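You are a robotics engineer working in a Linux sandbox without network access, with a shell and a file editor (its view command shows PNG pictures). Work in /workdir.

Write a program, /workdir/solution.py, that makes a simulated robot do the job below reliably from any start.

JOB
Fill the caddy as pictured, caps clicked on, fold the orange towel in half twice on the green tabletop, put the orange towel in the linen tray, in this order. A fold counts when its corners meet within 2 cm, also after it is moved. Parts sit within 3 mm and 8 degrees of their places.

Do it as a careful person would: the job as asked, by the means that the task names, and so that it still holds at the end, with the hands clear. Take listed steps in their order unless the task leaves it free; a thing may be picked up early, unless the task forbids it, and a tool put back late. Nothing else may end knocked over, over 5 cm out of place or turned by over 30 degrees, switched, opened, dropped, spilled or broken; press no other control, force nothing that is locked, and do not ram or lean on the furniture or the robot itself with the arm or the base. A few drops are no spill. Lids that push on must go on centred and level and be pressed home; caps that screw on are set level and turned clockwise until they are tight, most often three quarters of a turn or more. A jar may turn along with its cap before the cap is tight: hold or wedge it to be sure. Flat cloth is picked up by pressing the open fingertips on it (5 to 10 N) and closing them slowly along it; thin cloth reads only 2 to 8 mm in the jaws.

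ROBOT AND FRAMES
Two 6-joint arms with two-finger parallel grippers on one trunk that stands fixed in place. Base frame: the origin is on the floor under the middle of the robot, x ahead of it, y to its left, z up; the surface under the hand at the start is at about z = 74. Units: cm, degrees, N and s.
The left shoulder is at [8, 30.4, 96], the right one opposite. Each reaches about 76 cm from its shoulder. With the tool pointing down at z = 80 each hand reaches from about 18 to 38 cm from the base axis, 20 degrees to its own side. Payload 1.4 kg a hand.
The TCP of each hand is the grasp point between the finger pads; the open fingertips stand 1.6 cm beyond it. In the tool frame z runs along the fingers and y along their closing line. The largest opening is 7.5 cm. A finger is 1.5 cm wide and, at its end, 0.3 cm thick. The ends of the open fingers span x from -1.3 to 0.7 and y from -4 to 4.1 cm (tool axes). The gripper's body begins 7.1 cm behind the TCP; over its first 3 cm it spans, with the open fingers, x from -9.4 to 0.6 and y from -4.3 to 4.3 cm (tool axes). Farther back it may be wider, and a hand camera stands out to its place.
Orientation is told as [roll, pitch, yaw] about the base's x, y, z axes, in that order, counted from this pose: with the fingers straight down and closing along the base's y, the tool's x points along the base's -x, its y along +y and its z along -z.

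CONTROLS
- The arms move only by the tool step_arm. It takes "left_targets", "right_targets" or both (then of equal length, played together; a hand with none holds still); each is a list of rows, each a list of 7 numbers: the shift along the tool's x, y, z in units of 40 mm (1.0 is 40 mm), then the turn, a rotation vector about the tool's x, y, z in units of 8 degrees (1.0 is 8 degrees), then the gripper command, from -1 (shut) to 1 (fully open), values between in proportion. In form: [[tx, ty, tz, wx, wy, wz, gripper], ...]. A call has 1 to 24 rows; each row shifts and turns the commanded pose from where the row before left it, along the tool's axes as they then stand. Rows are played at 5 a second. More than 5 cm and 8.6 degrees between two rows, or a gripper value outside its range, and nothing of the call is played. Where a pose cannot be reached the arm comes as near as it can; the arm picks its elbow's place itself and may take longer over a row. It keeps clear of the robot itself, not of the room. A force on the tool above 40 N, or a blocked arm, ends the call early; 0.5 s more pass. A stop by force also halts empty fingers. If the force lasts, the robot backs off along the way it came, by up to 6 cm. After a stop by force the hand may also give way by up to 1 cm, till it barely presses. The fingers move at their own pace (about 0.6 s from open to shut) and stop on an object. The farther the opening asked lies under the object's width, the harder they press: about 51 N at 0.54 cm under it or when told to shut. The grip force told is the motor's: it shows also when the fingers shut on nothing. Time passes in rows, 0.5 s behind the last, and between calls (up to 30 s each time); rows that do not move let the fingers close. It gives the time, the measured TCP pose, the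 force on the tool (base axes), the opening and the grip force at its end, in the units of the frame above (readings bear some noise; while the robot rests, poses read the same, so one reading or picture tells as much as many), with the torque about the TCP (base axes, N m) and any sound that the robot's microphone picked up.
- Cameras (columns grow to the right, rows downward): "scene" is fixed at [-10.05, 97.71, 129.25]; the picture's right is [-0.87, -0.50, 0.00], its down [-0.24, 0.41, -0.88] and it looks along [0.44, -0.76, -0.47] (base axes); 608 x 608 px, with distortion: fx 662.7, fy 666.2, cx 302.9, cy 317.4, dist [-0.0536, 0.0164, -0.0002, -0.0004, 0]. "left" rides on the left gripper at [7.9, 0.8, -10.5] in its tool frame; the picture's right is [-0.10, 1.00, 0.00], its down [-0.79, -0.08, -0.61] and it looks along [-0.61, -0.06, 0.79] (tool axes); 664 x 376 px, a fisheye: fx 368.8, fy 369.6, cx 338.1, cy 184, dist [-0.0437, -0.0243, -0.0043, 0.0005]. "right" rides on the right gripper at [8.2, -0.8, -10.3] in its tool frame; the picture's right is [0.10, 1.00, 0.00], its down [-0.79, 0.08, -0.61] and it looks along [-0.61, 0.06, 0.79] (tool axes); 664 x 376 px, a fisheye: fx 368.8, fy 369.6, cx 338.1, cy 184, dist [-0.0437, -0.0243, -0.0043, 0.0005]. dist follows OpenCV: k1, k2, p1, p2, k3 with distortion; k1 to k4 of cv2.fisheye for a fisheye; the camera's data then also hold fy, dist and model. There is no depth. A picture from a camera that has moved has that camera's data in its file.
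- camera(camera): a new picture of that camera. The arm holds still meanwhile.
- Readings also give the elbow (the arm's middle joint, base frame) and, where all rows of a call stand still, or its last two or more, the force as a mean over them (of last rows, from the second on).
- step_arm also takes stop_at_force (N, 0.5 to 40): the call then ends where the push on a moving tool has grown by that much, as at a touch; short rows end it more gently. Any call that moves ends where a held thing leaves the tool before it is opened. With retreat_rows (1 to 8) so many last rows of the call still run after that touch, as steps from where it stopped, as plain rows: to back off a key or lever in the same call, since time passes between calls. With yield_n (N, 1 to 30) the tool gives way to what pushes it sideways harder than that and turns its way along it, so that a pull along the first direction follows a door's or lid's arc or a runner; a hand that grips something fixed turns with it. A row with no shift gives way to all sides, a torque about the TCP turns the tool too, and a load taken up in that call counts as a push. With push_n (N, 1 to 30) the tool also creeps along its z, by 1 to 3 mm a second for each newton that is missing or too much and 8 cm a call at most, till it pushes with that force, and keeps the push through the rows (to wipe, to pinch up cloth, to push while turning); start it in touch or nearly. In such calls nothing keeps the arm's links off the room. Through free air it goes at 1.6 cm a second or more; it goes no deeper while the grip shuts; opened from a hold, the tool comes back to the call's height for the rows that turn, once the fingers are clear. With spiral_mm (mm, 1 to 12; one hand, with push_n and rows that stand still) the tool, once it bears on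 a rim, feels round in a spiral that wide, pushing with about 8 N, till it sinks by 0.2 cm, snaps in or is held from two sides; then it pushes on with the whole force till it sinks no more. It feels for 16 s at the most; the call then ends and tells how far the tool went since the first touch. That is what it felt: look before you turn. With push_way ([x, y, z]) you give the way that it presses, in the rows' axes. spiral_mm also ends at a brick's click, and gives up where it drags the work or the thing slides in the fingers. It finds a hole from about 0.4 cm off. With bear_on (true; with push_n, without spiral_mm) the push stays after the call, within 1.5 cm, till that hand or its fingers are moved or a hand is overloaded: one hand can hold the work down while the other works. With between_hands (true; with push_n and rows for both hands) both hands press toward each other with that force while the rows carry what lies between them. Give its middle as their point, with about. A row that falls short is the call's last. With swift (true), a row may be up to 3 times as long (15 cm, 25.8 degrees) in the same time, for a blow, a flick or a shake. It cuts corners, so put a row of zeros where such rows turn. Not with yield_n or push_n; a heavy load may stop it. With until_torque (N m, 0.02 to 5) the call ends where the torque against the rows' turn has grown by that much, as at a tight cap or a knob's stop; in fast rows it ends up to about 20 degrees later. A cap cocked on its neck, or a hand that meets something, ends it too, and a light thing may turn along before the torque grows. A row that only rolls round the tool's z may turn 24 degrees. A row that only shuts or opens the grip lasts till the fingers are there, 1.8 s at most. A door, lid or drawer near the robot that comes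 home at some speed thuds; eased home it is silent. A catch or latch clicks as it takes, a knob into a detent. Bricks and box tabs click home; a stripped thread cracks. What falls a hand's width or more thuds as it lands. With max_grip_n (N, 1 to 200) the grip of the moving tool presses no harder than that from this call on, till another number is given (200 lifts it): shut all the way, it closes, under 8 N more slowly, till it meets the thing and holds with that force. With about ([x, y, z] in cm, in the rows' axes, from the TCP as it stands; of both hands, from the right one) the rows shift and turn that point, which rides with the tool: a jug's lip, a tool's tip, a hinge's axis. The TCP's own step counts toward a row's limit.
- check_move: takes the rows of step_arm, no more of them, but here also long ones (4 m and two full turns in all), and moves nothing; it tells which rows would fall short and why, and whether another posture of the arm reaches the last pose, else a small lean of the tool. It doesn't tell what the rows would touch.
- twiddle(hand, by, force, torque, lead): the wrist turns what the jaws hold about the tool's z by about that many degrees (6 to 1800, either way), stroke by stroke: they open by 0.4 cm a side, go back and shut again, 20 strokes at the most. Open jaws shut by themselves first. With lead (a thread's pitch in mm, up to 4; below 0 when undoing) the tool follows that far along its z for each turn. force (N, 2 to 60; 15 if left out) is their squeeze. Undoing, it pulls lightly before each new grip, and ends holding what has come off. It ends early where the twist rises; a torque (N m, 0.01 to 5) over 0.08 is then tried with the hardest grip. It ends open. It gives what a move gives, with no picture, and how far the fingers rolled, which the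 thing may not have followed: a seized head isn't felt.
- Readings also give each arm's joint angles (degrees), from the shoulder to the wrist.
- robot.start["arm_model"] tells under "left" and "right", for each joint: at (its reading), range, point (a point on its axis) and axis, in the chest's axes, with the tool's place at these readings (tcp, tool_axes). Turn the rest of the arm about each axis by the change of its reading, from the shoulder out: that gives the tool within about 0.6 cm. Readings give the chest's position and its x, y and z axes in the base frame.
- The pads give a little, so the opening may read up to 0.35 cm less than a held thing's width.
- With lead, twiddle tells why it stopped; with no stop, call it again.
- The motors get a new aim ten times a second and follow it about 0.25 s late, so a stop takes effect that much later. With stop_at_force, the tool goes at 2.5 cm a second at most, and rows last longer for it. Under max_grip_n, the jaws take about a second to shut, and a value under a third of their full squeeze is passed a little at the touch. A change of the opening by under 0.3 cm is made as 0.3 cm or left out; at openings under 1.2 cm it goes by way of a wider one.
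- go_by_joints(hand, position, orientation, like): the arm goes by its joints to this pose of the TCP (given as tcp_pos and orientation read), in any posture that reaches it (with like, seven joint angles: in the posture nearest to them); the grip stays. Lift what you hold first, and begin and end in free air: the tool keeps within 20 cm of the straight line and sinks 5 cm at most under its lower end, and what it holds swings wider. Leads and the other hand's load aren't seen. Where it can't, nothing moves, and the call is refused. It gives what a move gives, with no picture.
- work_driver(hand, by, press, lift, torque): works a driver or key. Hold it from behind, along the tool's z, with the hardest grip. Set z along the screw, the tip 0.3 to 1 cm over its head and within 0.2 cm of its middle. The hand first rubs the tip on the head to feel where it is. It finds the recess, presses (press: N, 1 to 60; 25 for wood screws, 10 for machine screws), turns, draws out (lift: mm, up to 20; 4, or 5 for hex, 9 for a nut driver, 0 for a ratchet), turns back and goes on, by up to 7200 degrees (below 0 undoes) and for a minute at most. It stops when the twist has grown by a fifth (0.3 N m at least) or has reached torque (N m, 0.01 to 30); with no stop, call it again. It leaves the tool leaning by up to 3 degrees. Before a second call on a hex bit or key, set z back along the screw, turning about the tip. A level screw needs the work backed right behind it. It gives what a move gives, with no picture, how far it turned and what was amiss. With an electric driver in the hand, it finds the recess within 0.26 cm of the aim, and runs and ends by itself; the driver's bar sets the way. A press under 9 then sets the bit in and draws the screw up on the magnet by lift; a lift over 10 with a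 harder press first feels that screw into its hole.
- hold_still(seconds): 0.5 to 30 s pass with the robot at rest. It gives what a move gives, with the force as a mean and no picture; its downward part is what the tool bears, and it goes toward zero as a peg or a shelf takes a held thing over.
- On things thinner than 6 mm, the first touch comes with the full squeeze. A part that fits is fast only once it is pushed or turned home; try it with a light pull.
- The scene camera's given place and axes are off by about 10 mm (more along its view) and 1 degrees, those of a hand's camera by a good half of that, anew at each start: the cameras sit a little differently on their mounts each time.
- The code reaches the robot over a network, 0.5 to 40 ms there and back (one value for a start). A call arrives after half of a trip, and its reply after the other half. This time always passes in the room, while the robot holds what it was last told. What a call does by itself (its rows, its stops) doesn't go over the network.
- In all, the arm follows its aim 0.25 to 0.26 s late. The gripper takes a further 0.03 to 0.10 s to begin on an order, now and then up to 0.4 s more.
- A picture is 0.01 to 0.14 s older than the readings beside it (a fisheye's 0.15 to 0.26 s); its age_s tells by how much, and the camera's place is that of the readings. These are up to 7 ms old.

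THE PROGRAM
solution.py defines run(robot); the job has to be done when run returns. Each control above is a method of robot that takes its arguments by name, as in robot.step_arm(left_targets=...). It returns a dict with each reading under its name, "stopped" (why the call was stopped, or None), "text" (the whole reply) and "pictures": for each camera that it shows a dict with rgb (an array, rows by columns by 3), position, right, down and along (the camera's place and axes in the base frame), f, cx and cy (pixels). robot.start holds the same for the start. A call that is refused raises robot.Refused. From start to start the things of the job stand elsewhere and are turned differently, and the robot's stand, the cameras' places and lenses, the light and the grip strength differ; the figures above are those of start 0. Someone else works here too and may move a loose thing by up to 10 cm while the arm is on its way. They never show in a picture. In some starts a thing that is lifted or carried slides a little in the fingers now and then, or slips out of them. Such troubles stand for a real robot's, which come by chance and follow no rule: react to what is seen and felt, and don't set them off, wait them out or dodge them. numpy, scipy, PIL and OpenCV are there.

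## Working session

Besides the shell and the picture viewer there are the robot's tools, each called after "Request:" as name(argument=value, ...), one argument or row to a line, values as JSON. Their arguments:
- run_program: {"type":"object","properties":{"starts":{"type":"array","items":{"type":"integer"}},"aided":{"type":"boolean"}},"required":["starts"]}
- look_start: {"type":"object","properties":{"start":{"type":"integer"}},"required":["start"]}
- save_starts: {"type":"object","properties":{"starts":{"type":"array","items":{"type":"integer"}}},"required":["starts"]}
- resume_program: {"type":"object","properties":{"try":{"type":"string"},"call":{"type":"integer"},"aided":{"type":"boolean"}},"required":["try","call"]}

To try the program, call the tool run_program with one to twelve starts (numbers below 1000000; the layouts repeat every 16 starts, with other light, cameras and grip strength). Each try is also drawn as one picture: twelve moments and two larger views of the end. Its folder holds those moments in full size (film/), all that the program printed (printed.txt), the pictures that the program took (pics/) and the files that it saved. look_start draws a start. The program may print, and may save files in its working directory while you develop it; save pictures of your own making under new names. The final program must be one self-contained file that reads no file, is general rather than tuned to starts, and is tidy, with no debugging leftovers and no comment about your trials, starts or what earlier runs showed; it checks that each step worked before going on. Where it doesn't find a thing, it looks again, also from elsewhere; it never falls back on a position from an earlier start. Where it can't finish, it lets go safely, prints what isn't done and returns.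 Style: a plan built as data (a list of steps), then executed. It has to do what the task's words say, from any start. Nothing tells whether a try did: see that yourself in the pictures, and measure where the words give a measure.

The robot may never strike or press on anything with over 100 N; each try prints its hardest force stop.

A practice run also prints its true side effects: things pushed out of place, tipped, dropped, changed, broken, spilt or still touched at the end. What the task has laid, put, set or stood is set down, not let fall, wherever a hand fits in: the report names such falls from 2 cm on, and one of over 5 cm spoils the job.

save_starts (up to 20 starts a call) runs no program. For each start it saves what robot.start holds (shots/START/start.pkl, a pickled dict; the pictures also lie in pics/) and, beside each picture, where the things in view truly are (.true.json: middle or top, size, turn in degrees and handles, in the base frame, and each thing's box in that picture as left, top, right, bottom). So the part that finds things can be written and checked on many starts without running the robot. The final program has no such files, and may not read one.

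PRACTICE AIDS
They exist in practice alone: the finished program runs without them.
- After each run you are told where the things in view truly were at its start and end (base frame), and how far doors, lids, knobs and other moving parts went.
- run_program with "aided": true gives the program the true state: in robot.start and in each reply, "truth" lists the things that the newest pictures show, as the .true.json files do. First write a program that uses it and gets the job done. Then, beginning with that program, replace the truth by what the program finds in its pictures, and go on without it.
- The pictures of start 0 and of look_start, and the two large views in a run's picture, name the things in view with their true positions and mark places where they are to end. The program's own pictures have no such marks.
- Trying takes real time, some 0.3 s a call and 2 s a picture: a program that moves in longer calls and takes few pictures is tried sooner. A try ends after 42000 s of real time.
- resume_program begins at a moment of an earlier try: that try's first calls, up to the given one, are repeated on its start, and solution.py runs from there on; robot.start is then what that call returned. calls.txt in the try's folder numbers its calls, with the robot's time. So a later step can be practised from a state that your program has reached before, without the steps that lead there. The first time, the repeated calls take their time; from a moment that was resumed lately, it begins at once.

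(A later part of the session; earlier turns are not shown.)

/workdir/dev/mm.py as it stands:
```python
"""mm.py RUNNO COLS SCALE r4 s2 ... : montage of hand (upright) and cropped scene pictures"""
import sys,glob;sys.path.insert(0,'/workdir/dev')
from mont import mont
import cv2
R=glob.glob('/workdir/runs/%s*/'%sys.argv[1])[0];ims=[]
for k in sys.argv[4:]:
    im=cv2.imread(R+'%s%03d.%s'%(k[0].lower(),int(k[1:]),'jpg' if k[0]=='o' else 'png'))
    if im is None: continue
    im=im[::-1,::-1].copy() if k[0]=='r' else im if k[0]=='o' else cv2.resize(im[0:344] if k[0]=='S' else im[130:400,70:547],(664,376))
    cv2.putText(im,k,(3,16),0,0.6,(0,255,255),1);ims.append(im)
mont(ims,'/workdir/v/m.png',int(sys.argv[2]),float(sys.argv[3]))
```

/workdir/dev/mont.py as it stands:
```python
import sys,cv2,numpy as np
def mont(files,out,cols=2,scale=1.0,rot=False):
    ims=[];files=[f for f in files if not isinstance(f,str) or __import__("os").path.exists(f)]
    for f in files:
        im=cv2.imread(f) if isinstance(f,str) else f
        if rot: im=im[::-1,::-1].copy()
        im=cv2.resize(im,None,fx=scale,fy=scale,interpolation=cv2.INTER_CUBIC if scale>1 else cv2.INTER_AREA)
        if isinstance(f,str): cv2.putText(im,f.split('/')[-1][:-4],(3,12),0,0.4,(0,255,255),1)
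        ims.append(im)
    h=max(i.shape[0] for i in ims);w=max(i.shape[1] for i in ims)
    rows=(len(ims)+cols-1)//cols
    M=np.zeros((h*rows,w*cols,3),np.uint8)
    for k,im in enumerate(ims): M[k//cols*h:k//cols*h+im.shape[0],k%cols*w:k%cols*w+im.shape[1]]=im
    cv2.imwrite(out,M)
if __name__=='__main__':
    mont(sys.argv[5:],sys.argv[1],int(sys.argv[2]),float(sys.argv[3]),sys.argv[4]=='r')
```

```bash
cd /workdir; for r in 87 88 85 108; do echo "=== $r"; sed -n '/STEP fold the towel once/,$p' runs/091_start$r/log.txt | grep -v "corners \(left\|right\)\| hang \| laid \|tray \[\|tray wall\|on the way" | cut -c1-230; done; python3 dev/f1.py | grep ^091; python3 dev/f3.py 091
```

```text
=== 87
  [158 c578] STEP fold the towel once
  [158 c578] s17 back 47.1 11.0 74.5 | 48.0 -38.1 74.3 | 38.7 -38.0 80.9 | 38.1 9.9 82.4 sides 49.1 11.4 47.9 12.0 open 0.51 L 37.4 9.2 81.1 0.39 R 37.3 -37.5 81.1 0.41
  [160 c592] overhangs left [(16, -0.22), (16, 0.2)]
  [160 c592] overhangs right [(16, -0.21), (17, 0.16)]
  [162 c595] overhangs left [(16, 0.07), (16, 0.15)]
  [162 c595] overhangs right [(16, -0.15), (16, 0.17)]
  [162 c595] there 47.5 11.2 74.6 | 47.9 -38.0 74.3 | 44.1 -36.7 75.9 | 43.6 11.3 77.2 sides 49.2 4.3 48.0 4.7 open 0.51 L 42.9 10.6 75.8 0.39 R 42.7 -36.3 75.9 0.41
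  [162 c595] s18 folded 47.4 11.5 74.3 | 47.9 -37.9 74.3 | 48.6 -36.2 75.4 | 47.0 12.8 75.0 sides 49.4 2.1 49.0 1.5 open 0.52 L 45.5 11.9 78.9 5.98 R 45.6 -36.8 78.9 5.98
  [163 c600] overhangs left [(16, -0.71), (20, 0.32)]
  [164 c601] overhangs right [(16, 0.12), (20, 0.72)]
  [165 c603] overhangs left [(16, -0.7), (16, 0.27)]
  [166 c604] overhangs right [(16, 0.05), (19, 0.65)]
  [166 c604] STEP fold the towel again
  [167 c608] rectangle [ 40.29 -12.73  74.  ] [ 0.01 -1.    0.  ] (52.72453380564552, 16.26567658385437) 0.8797805631064476
  [168 c610] end [40.01 12.02] [(60, array([0.57, 0.84, 0.95])), (35, array([14.5 , 14.82, 15.  ])), (34, array([-0.33, -0.17, -0.1 ]))]
  [168 c610] breadth 14.99 step 0.0
  [169 c612] end [ 40.56 -37.48] [(67, array([0.68, 1.08, 1.11])), (34, array([14.53, 14.78, 14.86])), (33, array([-0.36, -0.15, -0.01]))]
  [169 c612] breadth 14.93 step 0.0
  [169 c612] pinched right [ 40.36 -33.06] 1 0 0.62
  [170 c620] end [39.84 12.85] [(61, array([-1.93, -1.75, -1.69])), (56, array([11.44, 14.35, 14.62])), (56, array([-3.54, -0.64, -0.37]))]
  [170 c620] breadth 14.99 step 0.0
  [171 c622] end [39.22 11.09] [(61, array([-0.11,  0.1 ,  0.22])), (35, array([15.11, 15.24, 15.37])), (35, array([0.12, 0.25, 0.38]))]
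  [171 c622] breadth 14.99 step 3.3
  [171 c622] across MAX 1.6 47.4 10.1 74.3 | 46.3 9.9 77.5 | 46.3 11.1 75.5 | 47.0 11.3 75.1 sides 3.4 2.3 0.8 1.5 open 0.27 L 30.0 44.1 97.5 7.5 R 39.6 8.7 79.3 6.51
  [171 c622] s19 patted MAX 1.6 47.2 10.3 74.3 | 46.0 10.2 76.9 | 46.0 11.3 75.5 | 46.7 11.5 75.1 sides 2.9 1.8 0.8 1.5 open 0.27 L 30.0 44.1 97.5 7.5 R 45.2 8.7 79.3 0.0
  [172 c631] end [39.47 11.2 ] [(61, array([-0.09,  0.09,  0.16])), (34, array([15.05, 15.16, 15.3 ])), (34, array([-0.02,  0.1 ,  0.17]))]
  [172 c631] breadth 15.06 step 0.0
  [172 c631] STEP put the towel in the tray
  [173 c633] rectangle [40.56 -1.34 74.  ] [ 0.02 -1.    0.  ] (26.93530834029657, 16.961947331814226) 0.853624645167183
  [176 c645] end [ 40.85 -13.72] [(78, array([0.59, 0.82, 0.94])), (34, array([14.76, 14.9 , 15.14])), (33, array([-0.72, -0.63, -0.55]))]
  [176 c645] breadth 15.52 step 0.0
  [176 c645] pinched right [40.11 -9.05] 1 0 0.9
  [176 c645] spine MAX 1.6 47.2 9.8 74.3 | 46.1 9.6 76.9 | 46.0 10.8 75.5 | 46.7 11.0 75.1 sides 2.8 1.8 0.8 1.5 open 0.23 L 30.0 44.1 97.5 7.5 R 40.4 -9.4 75.9 0.9
  [176 c645] s20 in tray MAX 1.8 49.6 -23.3 74.7 | 48.3 -23.5 77.4 | 48.1 -22.3 76.0 | 48.9 -22.3 75.6 sides 3.0 1.9 0.9 1.5 open 0.27 L 30.0 44.1 97.5 7.5 R 42.0 -46.6 79.7 5.54
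  [176 c645] STEP see that the towel lies in the tray
  [177 c657] lying [-13.74  -7.39   0.  ] [13.38  9.34  0.  ]
  [177 c657] STEP put the tray back
  [179 c667] STEP put the coin holder back
  [182 c675] took 2.92 [4.35 7.39 0.37] [ 0.17 -5.5  22.33] [-0.   -5.   -0.46] [-0.01 -0.07  0.06]
  [185 c686] STEP take the hands away
  [185 c686] ## left: []
=== 88
  [130 c449] STEP fold the towel once
  [130 c449] s10 back 32.7 18.1 82.8 | 35.5 -29.5 83.4 | 46.2 -29.8 74.3 | 42.6 19.1 74.6 sides 47.7 14.0 49.0 12.9 open 0.57 L 32.3 17.5 81.0 0.52 R 36.5 -28.7 80.9 0.27
  [132 c463] overhangs left [(16, 1.47), (16, 0.1)]
  [132 c463] overhangs right [(16, 1.45), (16, 0.34)]
  [132 c463] span 48.82684475851242 47.11077335192432
  [134 c476] pinched right [ 34.04 -28.35] 93 0 0.38
  [136 c486] pinched left [34.05 15.71] -93 0 0.48
  [136 c486] span 49.48703566405891 46.74215079252093
  [138 c504] pinched right [ 35.15 -28.67] 93 0 0.41
  [140 c514] pinched left [34.44 16.86] -93 0 0.41
  [140 c514] span 50.87522741317009 48.4512177511328
  [142 c532] pinched right [ 34.65 -28.57] 93 0 0.38
  [144 c542] pinched left [34.7 15.6] -91 0 0.38
  [144 c542] span 49.49681966726718 46.71630153349749
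  [146 c560] pinched right [ 35.09 -28.45] 94 0 0.34
  [148 c570] pinched left [34.86 16.48] -96 0 0.41
  [148 c570] span 50.55473772728148 47.965263984573575
  [150 c588] pinched right [ 34.95 -28.58] 92 0 0.5
  [152 c598] pinched left [34.94 15.61] -92 0 0.38
  [152 c598] span 49.27869407856567 46.65657049763761
  [152 c598] s22 back 41.5 19.4 74.5 | 46.1 -29.6 74.3 | 35.7 -29.8 81.2 | 33.0 17.1 81.1 sides 49.2 12.5 47.0 11.0 open 0.57 L 32.7 16.9 81.1 0.38 R 36.7 -28.5 80.8 0.5
  [154 c612] overhangs left [(16, 1.62), (16, 0.26)]
  [154 c612] overhangs right [(16, 1.74), (16, 0.11)]
  [156 c615] overhangs left [(16, 1.03), (16, 0.19)]
  [156 c615] overhangs right [(16, 0.34), (17, 0.07)]
  [156 c615] there 42.3 19.5 74.6 | 46.2 -29.5 74.3 | 42.9 -27.6 76.4 | 39.4 19.3 75.9 sides 49.2 4.3 47.0 3.2 open 0.51 L 38.9 19.3 75.9 0.38 R 43.8 -26.1 76.0 0.5
  [156 c615] s23 folded 42.8 19.7 74.3 | 46.1 -29.5 74.3 | 46.4 -28.1 75.1 | 42.8 20.5 75.8 sides 49.3 1.6 48.7 1.7 open 0.52 L 41.1 21.3 78.8 5.98 R 47.0 -26.9 78.7 5.96
  [157 c620] overhangs left [(16, -1.47), (16, 1.15)]
  [158 c621] overhangs right [(17, 0.53), (20, 0.46)]
  [159 c623] overhangs left [(16, -1.46), (16, 1.13)]
  [160 c624] overhangs right [(17, 0.57), (18, 0.3)]
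  [160 c624] STEP fold the towel again
  [161 c628] rectangle [38.45 -4.82 74.  ] [ 0.09 -1.    0.  ] (52.79616343932405, 16.211039014663466) 0.8091081245834237
  [162 c630] end [36.17 19.83] [(61, array([1.02, 1.2 , 1.31])), (34, array([14.41, 14.64, 14.89])), (34, array([-0.03, -0.  ,  0.06]))]
  [162 c630] breadth 14.64 step 0.0
  [163 c632] end [ 40.74 -29.46] [(75, array([-0.11, -0.06, -0.01])), (34, array([14.88, 15.11, 15.23])), (33, array([0.27, 0.42, 0.48]))]
  [163 c632] breadth 14.68 step 1.2
  [163 c632] pinched right [ 40.65 -23.89] 5 0 0.62
  [164 c640] end [36.05 21.02] [(61, array([-1.81, -1.63, -1.53])), (60, array([11.45, 14.43, 14.62])), (60, array([-3.19, -0.21, -0.02]))]
  [164 c640] breadth 14.64 step 0.0
  [165 c642] end [36.   19.38] [(61, array([0.11, 0.31, 0.4 ])), (34, array([14.31, 14.43, 14.63])), (34, array([-0.33, -0.21, -0.01]))]
  [165 c642] breadth 14.64 step 3.3
  [165 c642] across MAX 1.5 42.2 18.1 74.3 | 40.9 18.1 77.0 | 41.4 19.4 75.6 | 42.2 18.8 75.3 sides 3.0 2.0 1.0 1.2 open 0.27 L 30.1 44.0 97.5 7.48 R 36.4 17.6 79.3 6.54
  [165 c642] s24 patted MAX 2.8 41.9 17.9 74.3 | 40.1 16.7 78.8 | 41.2 19.1 75.6 | 42.0 18.7 75.3 sides 5.0 4.1 0.9 1.3 open 0.27 L 30.1 44.0 97.5 7.48 R 41.4 17.4 79.0 0.0
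  [166 c651] end [35.76 19.67] [(64, array([-0.77, -0.55, -0.44])), (34, array([13.9 , 14.18, 14.35])), (46, array([-0.57, -0.45, -0.07]))]
  [166 c651] breadth 14.63 step 0.0
  [166 c651] STEP put the towel in the tray
  [167 c653] rectangle [38.    6.25 74.  ] [ 0.14 -0.99  0.  ] (26.109397917918773, 17.48269707562169) 0.7941503309424618
  [168 c655] rectangle [37.91  6.88 74.  ] [ 0.14 -0.99  0.  ] (27.09934592801085, 17.48269694075175) 0.8643440924084604
  [171 c667] end [39.66 -5.37] [(104, array([0.46, 0.76, 0.92])), (34, array([14.62, 14.71, 14.78])), (34, array([-1.03, -0.94, -0.84]))]
  [171 c667] breadth 15.65 step 0.0
  [171 c667] pinched right [38.06 -0.81] 8 0 0.91
  [171 c667] spine MAX 1.4 41.8 18.1 74.3 | 40.9 18.1 76.1 | 41.0 19.2 75.5 | 41.9 18.9 75.3 sides 2.0 1.3 1.0 1.3 open 0.23 L 30.1 44.0 97.5 7.48 R 38.5 -0.6 76.2 0.91
  [171 c667] s25 in tray MAX 1.3 45.9 -14.4 74.7 | 45.0 -15.0 76.9 | 44.8 -13.7 76.0 | 45.6 -14.2 75.6 sides 2.5 1.6 1.0 1.0 open 0.26 L 30.1 44.0 97.5 7.48 R 44.1 -37.9 79.4 5.54
  [171 c667] STEP see that the towel lies in the tray
  [172 c679] lying [-14.52  -8.64   0.  ] [13.04  9.54  0.  ]
  [172 c679] STEP put the tray back
  [174 c688] STEP put the coin holder back
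  [177 c696] took 2.93 [2.06 7.2  0.49] [  0.13 -16.29 -22.76] [  0.   -15.     0.94] [ 0.07 -0.22  0.23]
  [180 c709] STEP take the hands away
  [180 c709] ## left: []
=== 85
  [141 c475] STEP fold the towel once
  [141 c475] s8 back 40.2 21.0 74.3 | 50.7 -27.2 75.1 | 41.6 -29.8 80.3 | 31.3 19.0 81.1 sides 49.3 10.8 49.9 11.4 open 0.57 L 33.0 16.5 81.1 0.39 R 40.1 -29.1 80.7 0.43
  [143 c489] overhangs left [(16, 1.33), (17, 0.3)]
  [143 c489] overhangs right [(16, 2.16), (16, -0.11)]
  [143 c489] span 48.59406720848821 47.001831571101974
  [145 c502] pinched right [ 33.69 -21.04] 92 0 0.39
  [147 c512] pinched left [34.64 23.5 ] -91 0 0.39
  [147 c512] span 50.01730835443869 47.46460906542088
  [147 c512] s12 back 31.1 19.1 81.0 | 41.0 -28.7 83.0 | 51.8 -26.6 74.7 | 40.3 21.2 74.8 sides 48.9 13.8 49.2 11.3 open 0.56 L 32.9 16.6 81.1 0.39 R 39.8 -29.4 80.8 0.39
  [149 c526] overhangs left [(16, 0.18), (16, 0.05)]
  [149 c526] overhangs right [(16, 2.1), (16, -0.02)]
  [151 c529] overhangs left [(16, -0.38), (16, 0.05)]
  [151 c529] overhangs right [(16, 0.5), (16, 0.03)]
  [151 c529] there 36.9 22.6 75.7 | 48.6 -25.0 78.2 | 51.8 -26.2 74.8 | 41.1 21.7 74.8 sides 49.1 4.8 49.1 4.4 open 0.52 L 38.7 19.8 75.6 0.39 R 47.5 -25.8 76.0 0.39
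  [151 c529] s13 folded 40.6 23.4 75.0 | 51.8 -24.4 75.4 | 51.8 -26.0 74.3 | 41.1 22.0 74.6 sides 49.1 1.9 49.2 1.5 open 0.52 L 40.8 21.8 78.5 5.97 R 50.5 -25.9 79.0 6.01
  [152 c534] overhangs left [(16, -1.25), (16, 0.66)]
  [153 c535] overhangs right [(17, 0.18), (19, 0.29)]
  [154 c537] overhangs left [(16, -1.18), (19, 0.67)]
  [155 c538] overhangs right [(16, 0.16), (17, 0.17)]
  [155 c538] STEP fold the towel again
  [156 c542] rectangle [39.02 -2.84 74.  ] [ 0.2  -0.98  0.  ] (53.32616143272631, 16.384622772684093) 0.8334963901868648
  [157 c544] end [34.12 21.42] [(60, array([0.89, 1.18, 1.33])), (34, array([14.81, 15.15, 15.23])), (35, array([-0.48, -0.31, -0.27]))]
  [157 c544] breadth 15.46 step 0.0
  [158 c546] end [ 43.93 -27.1 ] [(63, array([0.78, 0.83, 0.9 ])), (34, array([14.65, 14.72, 15.08])), (34, array([-0.21, -0.13,  0.1 ]))]
  [158 c546] breadth 14.85 step 0.0
  [158 c546] pinched right [ 42.88 -22.55] 11 0 0.78
  [159 c554] end [33.57 22.5 ] [(61, array([-1.47, -1.14, -1.02])), (34, array([14.83, 14.94, 14.99])), (34, array([-0.63, -0.52, -0.47]))]
  [159 c554] breadth 15.46 step 0.0
  [160 c556] end [33.29 21.29] [(61, array([-0.32, -0.01,  0.2 ])), (34, array([15.8 , 15.84, 15.88])), (34, array([0.33, 0.38, 0.42]))]
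  [160 c556] breadth 15.46 step 3.3
  [160 c556] across MAX 1.4 40.9 22.0 75.0 | 41.0 21.8 75.6 | 41.1 21.3 76.5 | 41.4 20.7 74.4 sides 0.6 1.0 2.2 1.5 open 0.27 L 30.2 44.3 97.3 7.45 R 34.3 19.3 80.6 6.51
  [160 c556] s14 patted MAX 1.4 40.7 22.0 74.8 | 40.8 21.9 75.4 | 41.0 21.6 76.3 | 41.2 20.7 74.4 sides 0.6 1.0 2.1 1.4 open 0.27 L 30.2 44.3 97.3 7.45 R 39.3 19.6 79.0 0.0
  [161 c565] end [33.66 21.36] [(60, array([-0.66, -0.55, -0.37])), (34, array([15.99, 16.06, 16.18])), (34, array([-0.08,  0.04,  0.16]))]
  [161 c565] breadth 16.02 step 0.0
  [161 c565] STEP put the towel in the tray
  [162 c567] rectangle [37.77  7.99 74.  ] [ 0.21 -0.98  0.  ] (26.798097290051576, 17.86239390243286) 0.776095555572702
  [163 c569] rectangle [37.43  9.17 74.  ] [ 0.21 -0.98  0.  ] (27.647889984098317, 17.682135517381838) 0.8739475395270906
  [166 c580] end [39.97 -2.94] [(72, array([0.84, 0.87, 1.  ])), (34, array([14.94, 15.22, 15.35])), (34, array([-1.15, -1.12, -1.09]))]
  [166 c580] breadth 16.35 step 0.0
  [166 c580] pinched right [37.92  1.36] 12 0 0.97
  [166 c580] spine MAX 1.4 40.9 21.3 74.8 | 41.0 21.3 75.4 | 41.2 20.7 76.4 | 41.4 20.0 74.4 sides 0.6 1.2 2.1 1.4 open 0.23 L 30.2 44.3 97.3 7.45 R 38.4 1.1 76.2 0.97
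  [166 c580] s15 in tray MAX 0.9 50.0 -11.0 75.3 | 50.2 -10.7 75.9 | 50.3 -11.4 76.8 | 50.3 -11.6 74.8 sides 0.7 1.1 2.0 0.8 open 0.26 L 30.2 44.3 97.3 7.45 R 47.2 -35.0 80.0 5.54
  [166 c580] STEP see that the towel lies in the tray
  [167 c592] lying [-13.56  -7.36   0.  ] [13.56  9.47  0.  ]
  [167 c592] STEP put the tray back
  [169 c601] STEP put the coin holder back
  [172 c609] took 2.92 [1.75 5.84 0.6 ] [  0.09 -15.18 -24.11] [  0.   -15.    -1.21] [ 0.13 -0.01  0.16]
  [175 c622] STEP take the hands away
  [175 c622] ## left: []
=== 108
  [116 c370] STEP fold the towel once
  [116 c370] s6 back 36.4 6.7 80.7 | 32.4 -41.1 81.8 | 43.3 -43.3 74.4 | 46.3 6.1 74.4 sides 48.0 13.4 49.5 11.7 open 0.57 L 37.4 5.0 81.2 0.4 R 33.1 -40.4 80.9 0.4
  [118 c383] overhangs left [(16, 1.74), (17, 0.02)]
  [118 c383] overhangs right [(17, 1.65), (16, 0.19)]
  [118 c383] span 48.087989684829665 46.287486767678146
  [120 c396] pinched right [ 32.6 -39.3] 89 0 0.38
  [122 c406] pinched left [36.43  5.84] -96 0 0.4
  [122 c406] span 50.43667062328141 47.99983860998891
  [122 c406] s10 back 46.9 6.7 74.6 | 43.0 -42.3 74.5 | 32.5 -41.9 82.4 | 36.2 6.4 81.4 sides 49.2 13.1 48.5 12.7 open 0.58 L 37.3 5.8 81.0 0.4 R 32.9 -41.3 80.9 0.36
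  [124 c420] overhangs left [(16, 1.77), (17, 0.13)]
  [124 c420] overhangs right [(15, 1.7), (17, 0.1)]
  [126 c423] overhangs left [(16, 0.8), (16, 0.04)]
  [126 c423] overhangs right [(16, -0.2), (16, 0.1)]
  [126 c423] there 48.4 7.3 74.7 | 43.4 -41.5 74.6 | 40.8 -40.2 77.6 | 44.7 8.1 76.3 sides 49.1 4.2 48.5 4.1 open 0.51 L 45.8 7.4 75.9 0.4 R 41.3 -39.9 76.0 0.36
  [126 c423] s11 folded 48.4 7.2 74.3 | 43.4 -41.5 74.4 | 45.1 -40.4 75.3 | 47.7 8.3 75.7 sides 49.0 2.2 48.8 1.9 open 0.52 L 48.9 8.4 78.2 6.01 R 43.8 -40.8 78.7 5.96
  [127 c428] overhangs left [(16, -1.06), (23, 0.76)]
  [128 c429] overhangs right [(16, -0.62), (28, 1.59)]
  [129 c431] overhangs left [(16, -0.66), (16, 0.45)]
  [130 c432] overhangs right [(16, -0.69), (26, 1.53)]
  [130 c432] STEP fold the towel again
  [131 c436] rectangle [ 40.29 -16.21  74.  ] [0.06 1.   0.  ] (52.76913864287709, 16.809210173517684) 0.8080540085194818
  [132 c438] end [41.85  8.5 ] [(61, array([0.5 , 0.69, 0.78])), (34, array([14.7 , 14.88, 15.13])), (34, array([0.56, 0.62, 0.65]))]
  [132 c438] breadth 14.25 step 0.0
  [132 c438] ## fold the towel again: the towel's edges do not meet
  [132 c438] judge:2415 < inspect_end:2470 < fold_across:2490 < attempt:2612
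  [132 c438] STEP spread the towel
  [137 c454] pinched left [45.7   6.15] -92 0 0.43
  [137 c454] s12 one hand MAX 11.9 26.6 -7.2 131.6 | 34.9 -5.4 89.2 | 37.6 -5.9 92.5 | 25.7 -6.1 131.1 sides 43.2 4.3 40.4 1.5 open 0.09 L 28.4 -7.7 131.7 0.43 R 28.2 -42.0 97.5 7.49
  [137 c454] trailed 34.0 46.0 84.2 | 36.6 15.1 74.3 | 38.7 16.2 74.3 | 33.2 46.7 85.4 sides 32.6 2.4 32.9 1.6 open 0.3 L 35.4 45.6 83.1 0.43 R 28.2 -42.0 97.5 7.49
  [140 c469] pinched right [34.27  6.29] -2 -5 0.43
  [140 c469] span 52.62454187096586 50.38318847848755
  [142 c490] s15 one hand MAX 9.5 24.4 8.5 80.3 | 25.0 17.0 123.1 | 19.8 14.7 127.3 | 28.2 10.3 81.5 sides 43.6 7.1 46.8 4.4 open 0.09 L 30.4 44.1 97.9 7.49 R 26.1 8.6 132.9 0.4
  [142 c490] trailed 27.3 2.0 74.3 | 60.6 -34.5 74.3 | 61.1 -34.2 74.8 | 30.1 3.8 74.7 sides 49.4 0.8 49.0 3.4 open 0.41 L 30.4 44.1 97.9 7.49 R 57.5 -35.0 83.0 0.4
  [145 c503] pinched left [32.59  0.04] 29 -5 0.34
  [145 c503] span 53.50557716281735 51.849690683633774
  [150 c528] pinched right [ 41.6  -42.47] 0 -30 0.47
  [152 c538] pinched left [32.58  0.31] -76 0 0.4
  [152 c538] span 48.89679683945748 46.39150971089573
  [154 c556] pinched right [ 34.66 -39.45] 90 0 0.4
  [156 c566] pinched left [36.47  5.35] -93 0 0.41
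  [156 c566] span 50.323836163152954 47.44293646931526
  [156 c566] STEP fold the towel once
  [156 c566] s21 back 46.0 5.6 74.8 | 41.6 -43.1 74.3 | 32.5 -41.5 81.3 | 36.5 6.7 80.8 sides 48.9 11.6 48.4 11.3 open 0.57 L 37.5 5.3 81.0 0.41 R 33.1 -41.1 80.9 0.38
  [158 c580] overhangs left [(17, 1.82), (16, 0.14)]
  [158 c580] overhangs right [(16, 1.49), (16, 0.47)]
  [158 c580] span 49.12904831077679 47.14358781667027
  [160 c593] pinched right [ 33.44 -38.74] 93 0 0.47
  [162 c603] pinched left [36.67  6.17] -97 0 0.43
  [162 c603] span 50.49128660208819 47.5012577740749
  [162 c603] s25 back 36.7 6.8 80.6 | 32.3 -41.4 82.2 | 42.2 -43.2 74.3 | 45.7 5.7 75.0 sides 48.4 12.8 49.0 10.7 open 0.54 L 37.7 5.4 80.9 0.41 R 33.0 -41.0 80.9 0.47
  [164 c617] overhangs left [(16, 0.29), (16, 0.27)]
  [164 c617] overhangs right [(16, -0.05), (16, 0.22)]
  [166 c620] overhangs left [(16, -0.05), (16, 0.28)]
  [166 c620] overhangs right [(16, -0.32), (16, 0.19)]
  [166 c620] there 42.2 7.3 75.6 | 38.5 -41.1 77.2 | 42.2 -43.2 74.3 | 46.0 5.6 75.0 sides 48.6 5.1 49.0 4.2 open 0.52 L 43.2 5.8 75.9 0.41 R 39.1 -41.0 75.9 0.47
  [166 c620] s26 folded 46.4 6.6 75.5 | 42.7 -42.4 75.5 | 42.2 -43.2 74.3 | 46.4 5.5 74.9 sides 49.1 1.5 48.9 1.3 open 0.52 L 46.3 6.9 78.9 5.99 R 42.0 -41.9 79.0 6.03
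  [167 c625] overhangs left [(16, -0.87), (19, 0.66)]
  [168 c626] overhangs right [(17, -0.25), (17, 0.41)]
  [169 c628] overhangs left [(17, -0.79), (16, 0.65)]
  [170 c629] overhangs right [(16, -0.18), (16, 0.28)]
  [170 c629] STEP fold the towel again
  [171 c633] rectangle [ 38.66 -17.72  74.  ] [0.09 1.   0.  ] (52.31278092092996, 16.50589785087826) 0.8810387304819671
  [172 c635] end [40.9   6.93] [(60, array([0.18, 0.35, 0.43])), (35, array([14.64, 14.9 , 15.04])), (34, array([-0.38, -0.3 , -0.26]))]
  [172 c635] breadth 15.19 step 0.0
  [173 c637] end [ 36.42 -42.37] [(64, array([0.85, 1.  , 1.06])), (35, array([15.01, 15.28, 15.51])), (34, array([-0.4 , -0.35, -0.22]))]
  [173 c637] breadth 15.63 step 0.0
  [173 c637] pinched right [ 36.48 -37.85] -5 0 0.85
  [174 c645] end [40.64  7.3 ] [(61, array([-1.61, -1.4 , -1.26])), (34, array([14.49, 14.55, 14.59])), (34, array([-0.7 , -0.64, -0.6 ]))]
  [174 c645] breadth 15.19 step 0.0
  [175 c647] end [39.87  5.97] [(61, array([-0.13,  0.08,  0.25])), (33, array([15.21, 15.35, 15.42])), (33, array([0.02, 0.16, 0.23]))]
  [175 c647] breadth 15.19 step 2.8
  [175 c647] across MAX 1.6 46.2 5.6 75.1 | 46.0 5.8 76.2 | 45.8 4.2 76.2 | 46.2 4.7 74.5 sides 1.1 1.6 1.8 1.1 open 0.26 L 30.3 44.5 97.7 7.51 R 39.8 3.6 79.6 6.48
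  [175 c647] s27 patted MAX 1.6 46.1 5.5 75.1 | 46.0 5.7 76.2 | 45.7 4.1 76.2 | 46.1 4.6 74.5 sides 1.1 1.6 1.8 1.1 open 0.26 L 30.3 44.5 97.7 7.51 R 45.4 3.1 79.7 0.0
  [176 c656] end [40.04  6.04] [(61, array([-0.2 ,  0.15,  0.31])), (34, array([15.39, 15.49, 15.59])), (34, array([0.16, 0.24, 0.3 ]))]
  [176 c656] breadth 15.26 step 1.4
  [176 c656] STEP put the towel in the tray
  [177 c658] rectangle [40.15 -6.57 74.  ] [0.07 1.   0.  ] (26.631342822136087, 17.165978941918585) 0.889198884585943
  [180 c670] end [ 39.29 -18.91] [(73, array([0.38, 0.5 , 0.63])), (34, array([14.91, 14.97, 15.03])), (34, array([-0.8 , -0.76, -0.74]))]
  [180 c670] breadth 15.74 step 0.0
  [180 c670] pinched right [ 38.87 -13.87] -4 0 1.46
  [180 c670] spine MAX 1.6 46.0 5.1 75.1 | 45.9 5.3 76.3 | 45.8 3.7 76.2 | 46.1 4.3 74.5 sides 1.2 1.6 1.8 1.0 open 0.22 L 30.3 44.5 97.7 7.51 R 38.7 -13.6 76.2 1.46
  [180 c670] s28 in tray MAX 2.4 46.1 -30.1 75.4 | 46.0 -29.5 76.7 | 45.9 -30.9 76.7 | 45.7 -28.5 75.1 sides 1.4 1.4 2.9 1.7 open 0.26 L 30.3 44.5 97.7 7.51 R 36.9 -51.6 79.5 5.53
  [180 c670] STEP see that the towel lies in the tray
  [181 c682] lying [-12.94  -6.55   0.  ] [13.48 10.5   0.  ]
  [181 c682] STEP put the tray back
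  [183 c692] STEP put the coin holder back
  [186 c700] took 2.93 [2.98 6.92 0.28] [  0.09 -10.33 -20.35] [  0.  -10.   -0.3] [ 0.06 -0.17  0.2 ]
  [189 c713] STEP take the hands away
  [189 c713] ## left: []
091_start108 | w 0.40/0.40 held(out -1.2 al 0.6 z 0.4) short 3.8 -> out -0.8 al 1.0 z 1.7 flap 3.0 | w 0.38/0.36 held(out -0.5 al -0.3 z 1.6) short 2.7 -> out 1.6 al 1.3 z 1.3 flap 4.3 idx 3 2
091_start108 | w 0.43/0.41 held(out -1.1 al 1.4 z -0.3) short 3.9 -> out -0.1 al 1.1 z 1.5 flap 4.2 | w 0.47/0.47 held(out -0.6 al -0.2 z 1.3) short 3.9 -> out 0.4 al 0.8 z 1.5 flap 4.3 idx 0 1
091_start85 | w 0.39/0.39 held(out -1.1 al 3.1 z 0.1) short 3.9 -> out -0.2 al 1.5 z 1.0 flap 3.8 | w 0.39/0.39 held(out 1.2 al 0.5 z 2.2) short 2.9 -> out 0.3 al 1.6 z 1.4 flap 3.3 idx 0 1
091_start87 | w 0.39/0.39 held(out 0.7 al 0.7 z 1.4) short 3.9 -> out -0.4 al 1.3 z 1.0 flap 3.4 | w 0.41/0.41 held(out 1.4 al -0.4 z 0.0) short 3.8 -> out 0.7 al 1.7 z 1.4 flap 4.5 idx 3 2
091_start88 | w 0.38/0.38 held(out 0.5 al -0.0 z 0.0) short 2.9 -> out 0.1 al 0.8 z 1.8 flap 3.5 | w 0.50/0.50 held(out -1.0 al -1.4 z 0.4) short 3.2 -> out 0.4 al 1.4 z 1.1 flap 3.5 idx 3 2
runs/091_start108/log.txt
  across         along  0.9  1.1 -0.5  lat -0.1 -0.3 -0.4  up  0.6  1.7  1.7  xy 1.6 3d 2.0
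  patted         along  0.9  1.1 -0.5  lat -0.1 -0.2 -0.4  up  0.6  1.7  1.7  xy 1.6 3d 2.0
  spine          along  0.8  1.0 -0.6  lat -0.2 -0.3 -0.3  up  0.6  1.8  1.7  xy 1.6 3d 2.1
  in tray        along -1.6 -1.0 -2.4  lat  0.5  0.3  0.3  up  0.3  1.6  1.6  xy 2.4 3d 2.9
runs/091_start85/log.txt
  across         along  1.4  1.2  0.6  lat -0.2 -0.2 -0.2  up  0.6  1.2  2.1  xy 1.4 3d 2.2
  patted         along  1.4  1.3  0.9  lat -0.2 -0.2 -0.0  up  0.4  1.0  1.9  xy 1.4 3d 2.1
  spine          along  1.4  1.4  0.7  lat -0.2 -0.1 -0.0  up  0.4  1.0  2.0  xy 1.4 3d 2.1
  in tray        along  0.7  0.9  0.2  lat -0.2  0.1  0.0  up  0.5  1.1  2.0  xy 0.9 3d 2.0
runs/091_start87/log.txt
  across         along  1.2  1.0 -0.2  lat -0.4 -1.1 -1.1  up  0.8  1.2  3.2  xy 1.6 3d 3.4
  patted         along  1.2  1.0 -0.1  lat -0.5 -1.2 -1.2  up  0.8  1.2  2.6  xy 1.6 3d 2.9
  spine          along  1.2  1.0 -0.2  lat -0.5 -1.2 -1.1  up  0.8  1.2  2.6  xy 1.6 3d 2.8
  in tray        along  1.0  1.1 -0.1  lat -0.6 -1.4 -1.3  up  0.9  1.3  2.7  xy 1.8 3d 3.0
runs/091_start88/log.txt
  across         along  0.7  1.4  0.1  lat  0.1 -0.7 -1.3  up  1.0  1.3  2.7  xy 1.5 3d 3.0
  patted         along  0.8  1.3 -1.0  lat  0.2 -0.6 -1.9  up  1.0  1.3  4.5  xy 2.8 3d 5.0
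  spine          along  0.8  1.2  0.1  lat  0.2 -0.6 -0.9  up  1.0  1.2  1.8  xy 1.4 3d 2.0
  in tray        along  0.2  0.9 -0.4  lat -0.3 -1.0 -1.0  up  0.9  1.3  2.2  xy 1.3 3d 2.5
```

```bash
cd /workdir; cat dev/m2.py; python3 dev/mm.py 091_start108 3 1 r180 r181 r183 s27 s28 r176; grep -h "spine\|in tray MAX" runs/0[7-9]*/log.txt | cut -c1-220
```

```text
"""crops: RUN:n (logging run) or RUN@n (clean run)"""
import glob,re,sys,cv2,numpy as np
sys.path.insert(0,'dev');from mont import mont;from pm import pics
ims=[];x0,x1,y0,y1=map(int,sys.argv[3].split(','))
for a in sys.argv[4:]:
    run,ns=re.split('[:@]',a)
    for n in map(int,ns.split(',')):
        f=pics(run)[n] if '@' in a else glob.glob('runs/%s*/'%run)[0]+'r%03d.png'%n
        im=cv2.imread(f)[::-1,::-1][y0:y1,x0:x1].copy();cv2.putText(im,'%s %d'%(run,n),(3,12),0,0.4,(0,255,255),1);ims.append(im)
mont(ims,'v/m.png',int(sys.argv[1]),float(sys.argv[2]))
  [150 c535] spine MAX 2.0 41.1 15.6 74.3 | 41.9 15.7 77.3 | 41.0 17.3 75.0 | 41.7 15.4 75.0 sides 3.1 2.9 2.0 0.9 open 0.24 L 30.3 44.0 97.6 7.49 R 39.0 -2.6 76.2 1.41
  [150 c535] s18 in tray MAX 3.5 59.9 -58.6 74.7 | 59.5 -60.7 77.4 | 62.2 -58.4 75.5 | 59.9 -58.9 75.6 sides 3.4 4.0 2.4 0.9 open 0.26 L 30.3 44.0 97.6 7.49 R 41.8 -55.1 79.4 5.51
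  [18 c557] spine 40.0 28.7 74.3 | 41.4 28.0 77.1 | 40.6 29.5 75.6 | 40.7 28.3 75.0 sides 3.2 2.3 1.3 1.1 open 0.24 L 30.2 44.0 97.7 7.49 R 36.7 9.7 76.4 1.03
  [3 c546] spine 0.0 0.0 0.3 | 1.0 1.4 3.1 | -0.7 0.7 1.7 | 0.5 0.7 1.1 MAX 1.7 [40.6 15.6] 1.06 [43.2, -31.0, 76.2]
  [3 c546] spine 0.0 0.0 0.3 | 0.9 1.5 3.1 | -0.7 0.7 1.7 | 0.5 0.7 1.1 MAX 1.7 [40.5 15.5] 1.03 [43.9, -30.8, 76.2]
  [15 c546] spine 40.6 15.5 74.3 | 40.5 14.6 77.0 | 40.0 15.9 75.6 | 40.7 15.8 75.3 sides 2.8 2.0 0.8 1.0 open 0.23 L 30.3 43.9 97.7 7.49 R 38.6 -4.2 76.3 1.18
  [158 c551] spine MAX 2.2 47.3 5.1 75.0 | 46.8 6.9 75.8 | 47.0 5.2 76.1 | 47.2 4.7 74.4 sides 2.0 1.7 1.8 0.7 open 0.23 L 29.9 44.0 97.9 7.46 R 38.6 -13.1 76.1 0.91
  [158 c551] s14 in tray MAX 2.1 46.9 -27.2 75.5 | 46.3 -25.2 76.5 | 46.9 -26.7 76.7 | 46.7 -26.8 75.0 sides 2.3 1.6 1.7 0.7 open 0.26 L 29.9 44.0 97.9 7.46 R 39.4 -49.8 79.4 5.54
  [8 c621] spine                   -1.5 -0.3  0.4 |  -1.2 -0.3  1.0 |  -0.2 -0.6  1.5 |  -2.5 -0.9  2.1 MAX 2.3 0.97 -0.8
  [13 c547] spine                   -1.6  0.9  0.3 |  -0.7  1.1  1.2 |  -0.6  1.9  1.6 |  -1.9  1.1  2.2 MAX 1.6 0.99 -0.4
  [167 c694] spine MAX 1.8 40.6 19.8 74.3 | 40.1 18.5 76.3 | 39.7 20.0 75.6 | 40.5 20.3 75.1 sides 2.4 1.7 1.0 0.9 open 0.23 L 30.4 43.8 97.7 7.25 R 40.5 0.2 76.2 1.25
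  [167 c694] s32 in tray MAX 2.2 50.3 -10.7 74.8 | 49.7 -12.8 77.0 | 49.0 -11.3 76.0 | 50.0 -11.2 75.6 sides 3.1 1.9 1.1 1.0 open 0.26 L 30.4 43.8 97.7 7.25 R 52.1 -35.2 78.7 5.46
  [169 c548] spine MAX 2.3 48.0 7.7 74.9 | 48.0 8.1 75.6 | 49.6 6.4 75.8 | 49.2 7.4 74.3 sides 0.8 2.3 1.8 1.4 open 0.23 L 30.2 44.2 97.6 7.47 R 42.0 -11.6 76.1 1.33
  [169 c548] s9 in tray MAX 1.9 51.8 -27.3 75.3 | 51.8 -27.0 76.1 | 52.9 -28.5 76.6 | 52.6 -27.4 74.7 sides 0.9 1.9 2.2 1.0 open 0.26 L 30.2 44.2 97.6 7.47 R 43.2 -49.4 79.9 5.51
  [160 c632] spine MAX 1.7 44.8 10.7 75.0 | 45.0 10.9 75.5 | 44.8 9.2 76.3 | 45.1 9.5 74.5 sides 0.6 1.9 1.8 1.3 open 0.23 L 30.3 44.1 97.5 7.24 R 38.2 -8.9 76.3 1.19
  [160 c632] s24 in tray MAX 1.6 45.9 -23.7 75.6 | 46.1 -23.5 76.1 | 46.2 -25.1 76.8 | 45.9 -23.6 75.0 sides 0.6 1.7 2.4 0.6 open 0.25 L 30.3 44.1 97.5 7.24 R 38.9 -46.9 79.8 5.44
  [163 c605] spine MAX 7.1 47.1 7.2 74.3 | 47.3 6.7 76.0 | 44.2 9.6 75.3 | 40.5 8.9 75.3 sides 1.8 4.3 3.8 6.9 open 0.22 L 30.4 43.9 97.4 7.47 R 41.5 -10.6 76.5 1.17
  [163 c605] s19 in tray MAX 7.5 46.8 -26.2 74.8 | 45.9 -26.5 77.0 | 43.0 -24.1 76.2 | 39.5 -24.4 75.8 sides 2.4 3.8 3.5 7.6 open 0.24 L 30.4 43.9 97.4 7.47 R 41.0 -48.0 79.4 5.54
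  [332 c1520] spine MAX 2.9 40.9 19.7 75.5 | 42.2 19.7 75.4 | 42.8 19.0 74.3 | 43.5 18.4 76.1 sides 1.3 1.4 2.0 3.0 open 0.24 L 29.3 43.6 97.1 7.45 R 39.3 -0.1 76.0 0.93
  [332 c1520] s82 in tray MAX 3.3 45.2 -13.4 76.0 | 46.5 -13.3 75.9 | 46.9 -13.2 74.7 | 48.2 -14.7 76.3 sides 1.3 1.3 2.5 3.3 open 0.26 L 29.3 43.6 97.1 7.45 R 44.6 -37.0 79.8 5.53
  [180 c573] spine MAX 1.7 46.4 13.8 75.0 | 46.3 13.8 75.9 | 46.3 12.1 76.1 | 46.7 12.8 74.4 sides 0.9 1.7 1.9 1.2 open 0.23 L 30.2 44.4 97.8 7.24 R 38.9 -5.5 76.0 1.5
  [180 c573] s9 in tray MAX 1.4 48.5 -22.3 75.4 | 48.6 -22.1 76.2 | 48.7 -23.5 76.5 | 48.5 -22.4 74.8 sides 0.8 1.4 2.0 0.6 open 0.26 L 30.2 44.4 97.8 7.24 R 39.7 -43.9 79.9 5.5
  [174 c567] spine MAX 1.8 44.3 17.6 74.9 | 44.3 18.4 75.5 | 44.2 16.6 76.1 | 44.5 16.8 74.3 sides 1.0 1.9 1.8 1.0 open 0.23 L 30.6 43.9 97.5 7.48 R 38.5 -2.3 76.0 0.86
  [174 c567] s9 in tray MAX 1.7 45.9 -14.7 75.4 | 46.1 -14.4 76.1 | 46.4 -16.1 76.5 | 46.3 -15.2 74.8 sides 0.8 1.8 1.9 0.9 open 0.26 L 30.6 43.9 97.5 7.48 R 40.2 -39.5 79.6 5.5
  [151 c532] spine MAX 1.2 47.1 5.4 74.9 | 47.5 5.2 75.6 | 47.5 4.3 76.2 | 46.9 4.9 74.3 sides 0.8 1.1 2.1 0.8 open 0.23 L 30.1 44.1 97.7 7.5 R 39.6 -13.7 76.1 0.9
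  [151 c532] s13 in tray MAX 1.6 44.1 -27.5 75.2 | 44.8 -27.7 76.2 | 45.1 -28.8 76.6 | 44.3 -27.8 74.7 sides 1.2 1.2 2.3 0.6 open 0.27 L 30.1 44.1 97.7 7.5 R 37.9 -51.4 79.7 5.46
  [211 c824] spine MAX 1.8 43.0 13.1 75.0 | 42.2 14.0 76.2 | 42.6 12.2 76.1 | 42.7 12.7 74.5 sides 1.7 1.8 1.7 0.7 open 0.22 L 30.3 44.1 97.7 7.25 R 37.2 -5.4 76.0 1.12
  [211 c824] s31 in tray MAX 1.5 45.0 -20.6 75.6 | 44.7 -20.3 76.7 | 45.1 -21.7 76.6 | 44.8 -20.6 75.0 sides 1.2 1.5 2.0 0.6 open 0.26 L 30.3 44.1 97.7 7.25 R 38.6 -43.3 79.6 5.45
  [209 c854] spine MAX 1.4 43.7 12.5 74.3 | 42.8 12.6 76.3 | 44.0 13.3 75.5 | 43.6 13.7 75.1 sides 2.2 1.6 0.7 1.4 open 0.23 L 30.3 43.9 97.4 7.48 R 37.7 -6.3 75.9 0.96
  [209 c854] s35 in tray MAX 1.1 44.2 -21.0 74.7 | 43.4 -21.2 76.7 | 44.2 -20.4 76.1 | 44.0 -20.4 75.5 sides 2.2 1.3 0.6 1.0 open 0.25 L 30.3 43.9 97.4 7.48 R 37.3 -44.4 79.7 5.44
  [180 c670] spine MAX 1.6 46.0 5.1 75.1 | 45.9 5.3 76.3 | 45.8 3.7 76.2 | 46.1 4.3 74.5 sides 1.2 1.6 1.8 1.0 open 0.22 L 30.3 44.5 97.7 7.51 R 38.7 -13.6 76.2 1.46
  [180 c670] s28 in tray MAX 2.4 46.1 -30.1 75.4 | 46.0 -29.5 76.7 | 45.9 -30.9 76.7 | 45.7 -28.5 75.1 sides 1.4 1.4 2.9 1.7 open 0.26 L 30.3 44.5 97.7 7.51 R 36.9 -51.6 79.5 5.53
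  [166 c580] spine MAX 1.4 40.9 21.3 74.8 | 41.0 21.3 75.4 | 41.2 20.7 76.4 | 41.4 20.0 74.4 sides 0.6 1.2 2.1 1.4 open 0.23 L 30.2 44.3 97.3 7.45 R 38.4 1.1 76.2 0.97
  [166 c580] s15 in tray MAX 0.9 50.0 -11.0 75.3 | 50.2 -10.7 75.9 | 50.3 -11.4 76.8 | 50.3 -11.6 74.8 sides 0.7 1.1 2.0 0.8 open 0.26 L 30.2 44.3 97.3 7.45 R 47.2 -35.0 80.0 5.54
  [176 c645] spine MAX 1.6 47.2 9.8 74.3 | 46.1 9.6 76.9 | 46.0 10.8 75.5 | 46.7 11.0 75.1 sides 2.8 1.8 0.8 1.5 open 0.23 L 30.0 44.1 97.5 7.5 R 40.4 -9.4 75.9 0.9
  [176 c645] s20 in tray MAX 1.8 49.6 -23.3 74.7 | 48.3 -23.5 77.4 | 48.1 -22.3 76.0 | 48.9 -22.3 75.6 sides 3.0 1.9 0.9 1.5 open 0.27 L 30.0 44.1 97.5 7.5 R 42.0 -46.6 79.7 5.54
  [171 c667] spine MAX 1.4 41.8 18.1 74.3 | 40.9 18.1 76.1 | 41.0 19.2 75.5 | 41.9 18.9 75.3 sides 2.0 1.3 1.0 1.3 open 0.23 L 30.1 44.0 97.5 7.48 R 38.5 -0.6 76.2 0.91
  [171 c667] s25 in tray MAX 1.3 45.9 -14.4 74.7 | 45.0 -15.0 76.9 | 44.8 -13.7 76.0 | 45.6 -14.2 75.6 sides 2.5 1.6 1.0 1.0 open 0.26 L 30.1 44.0 97.5 7.48 R 44.1 -37.9 79.4 5.54
```

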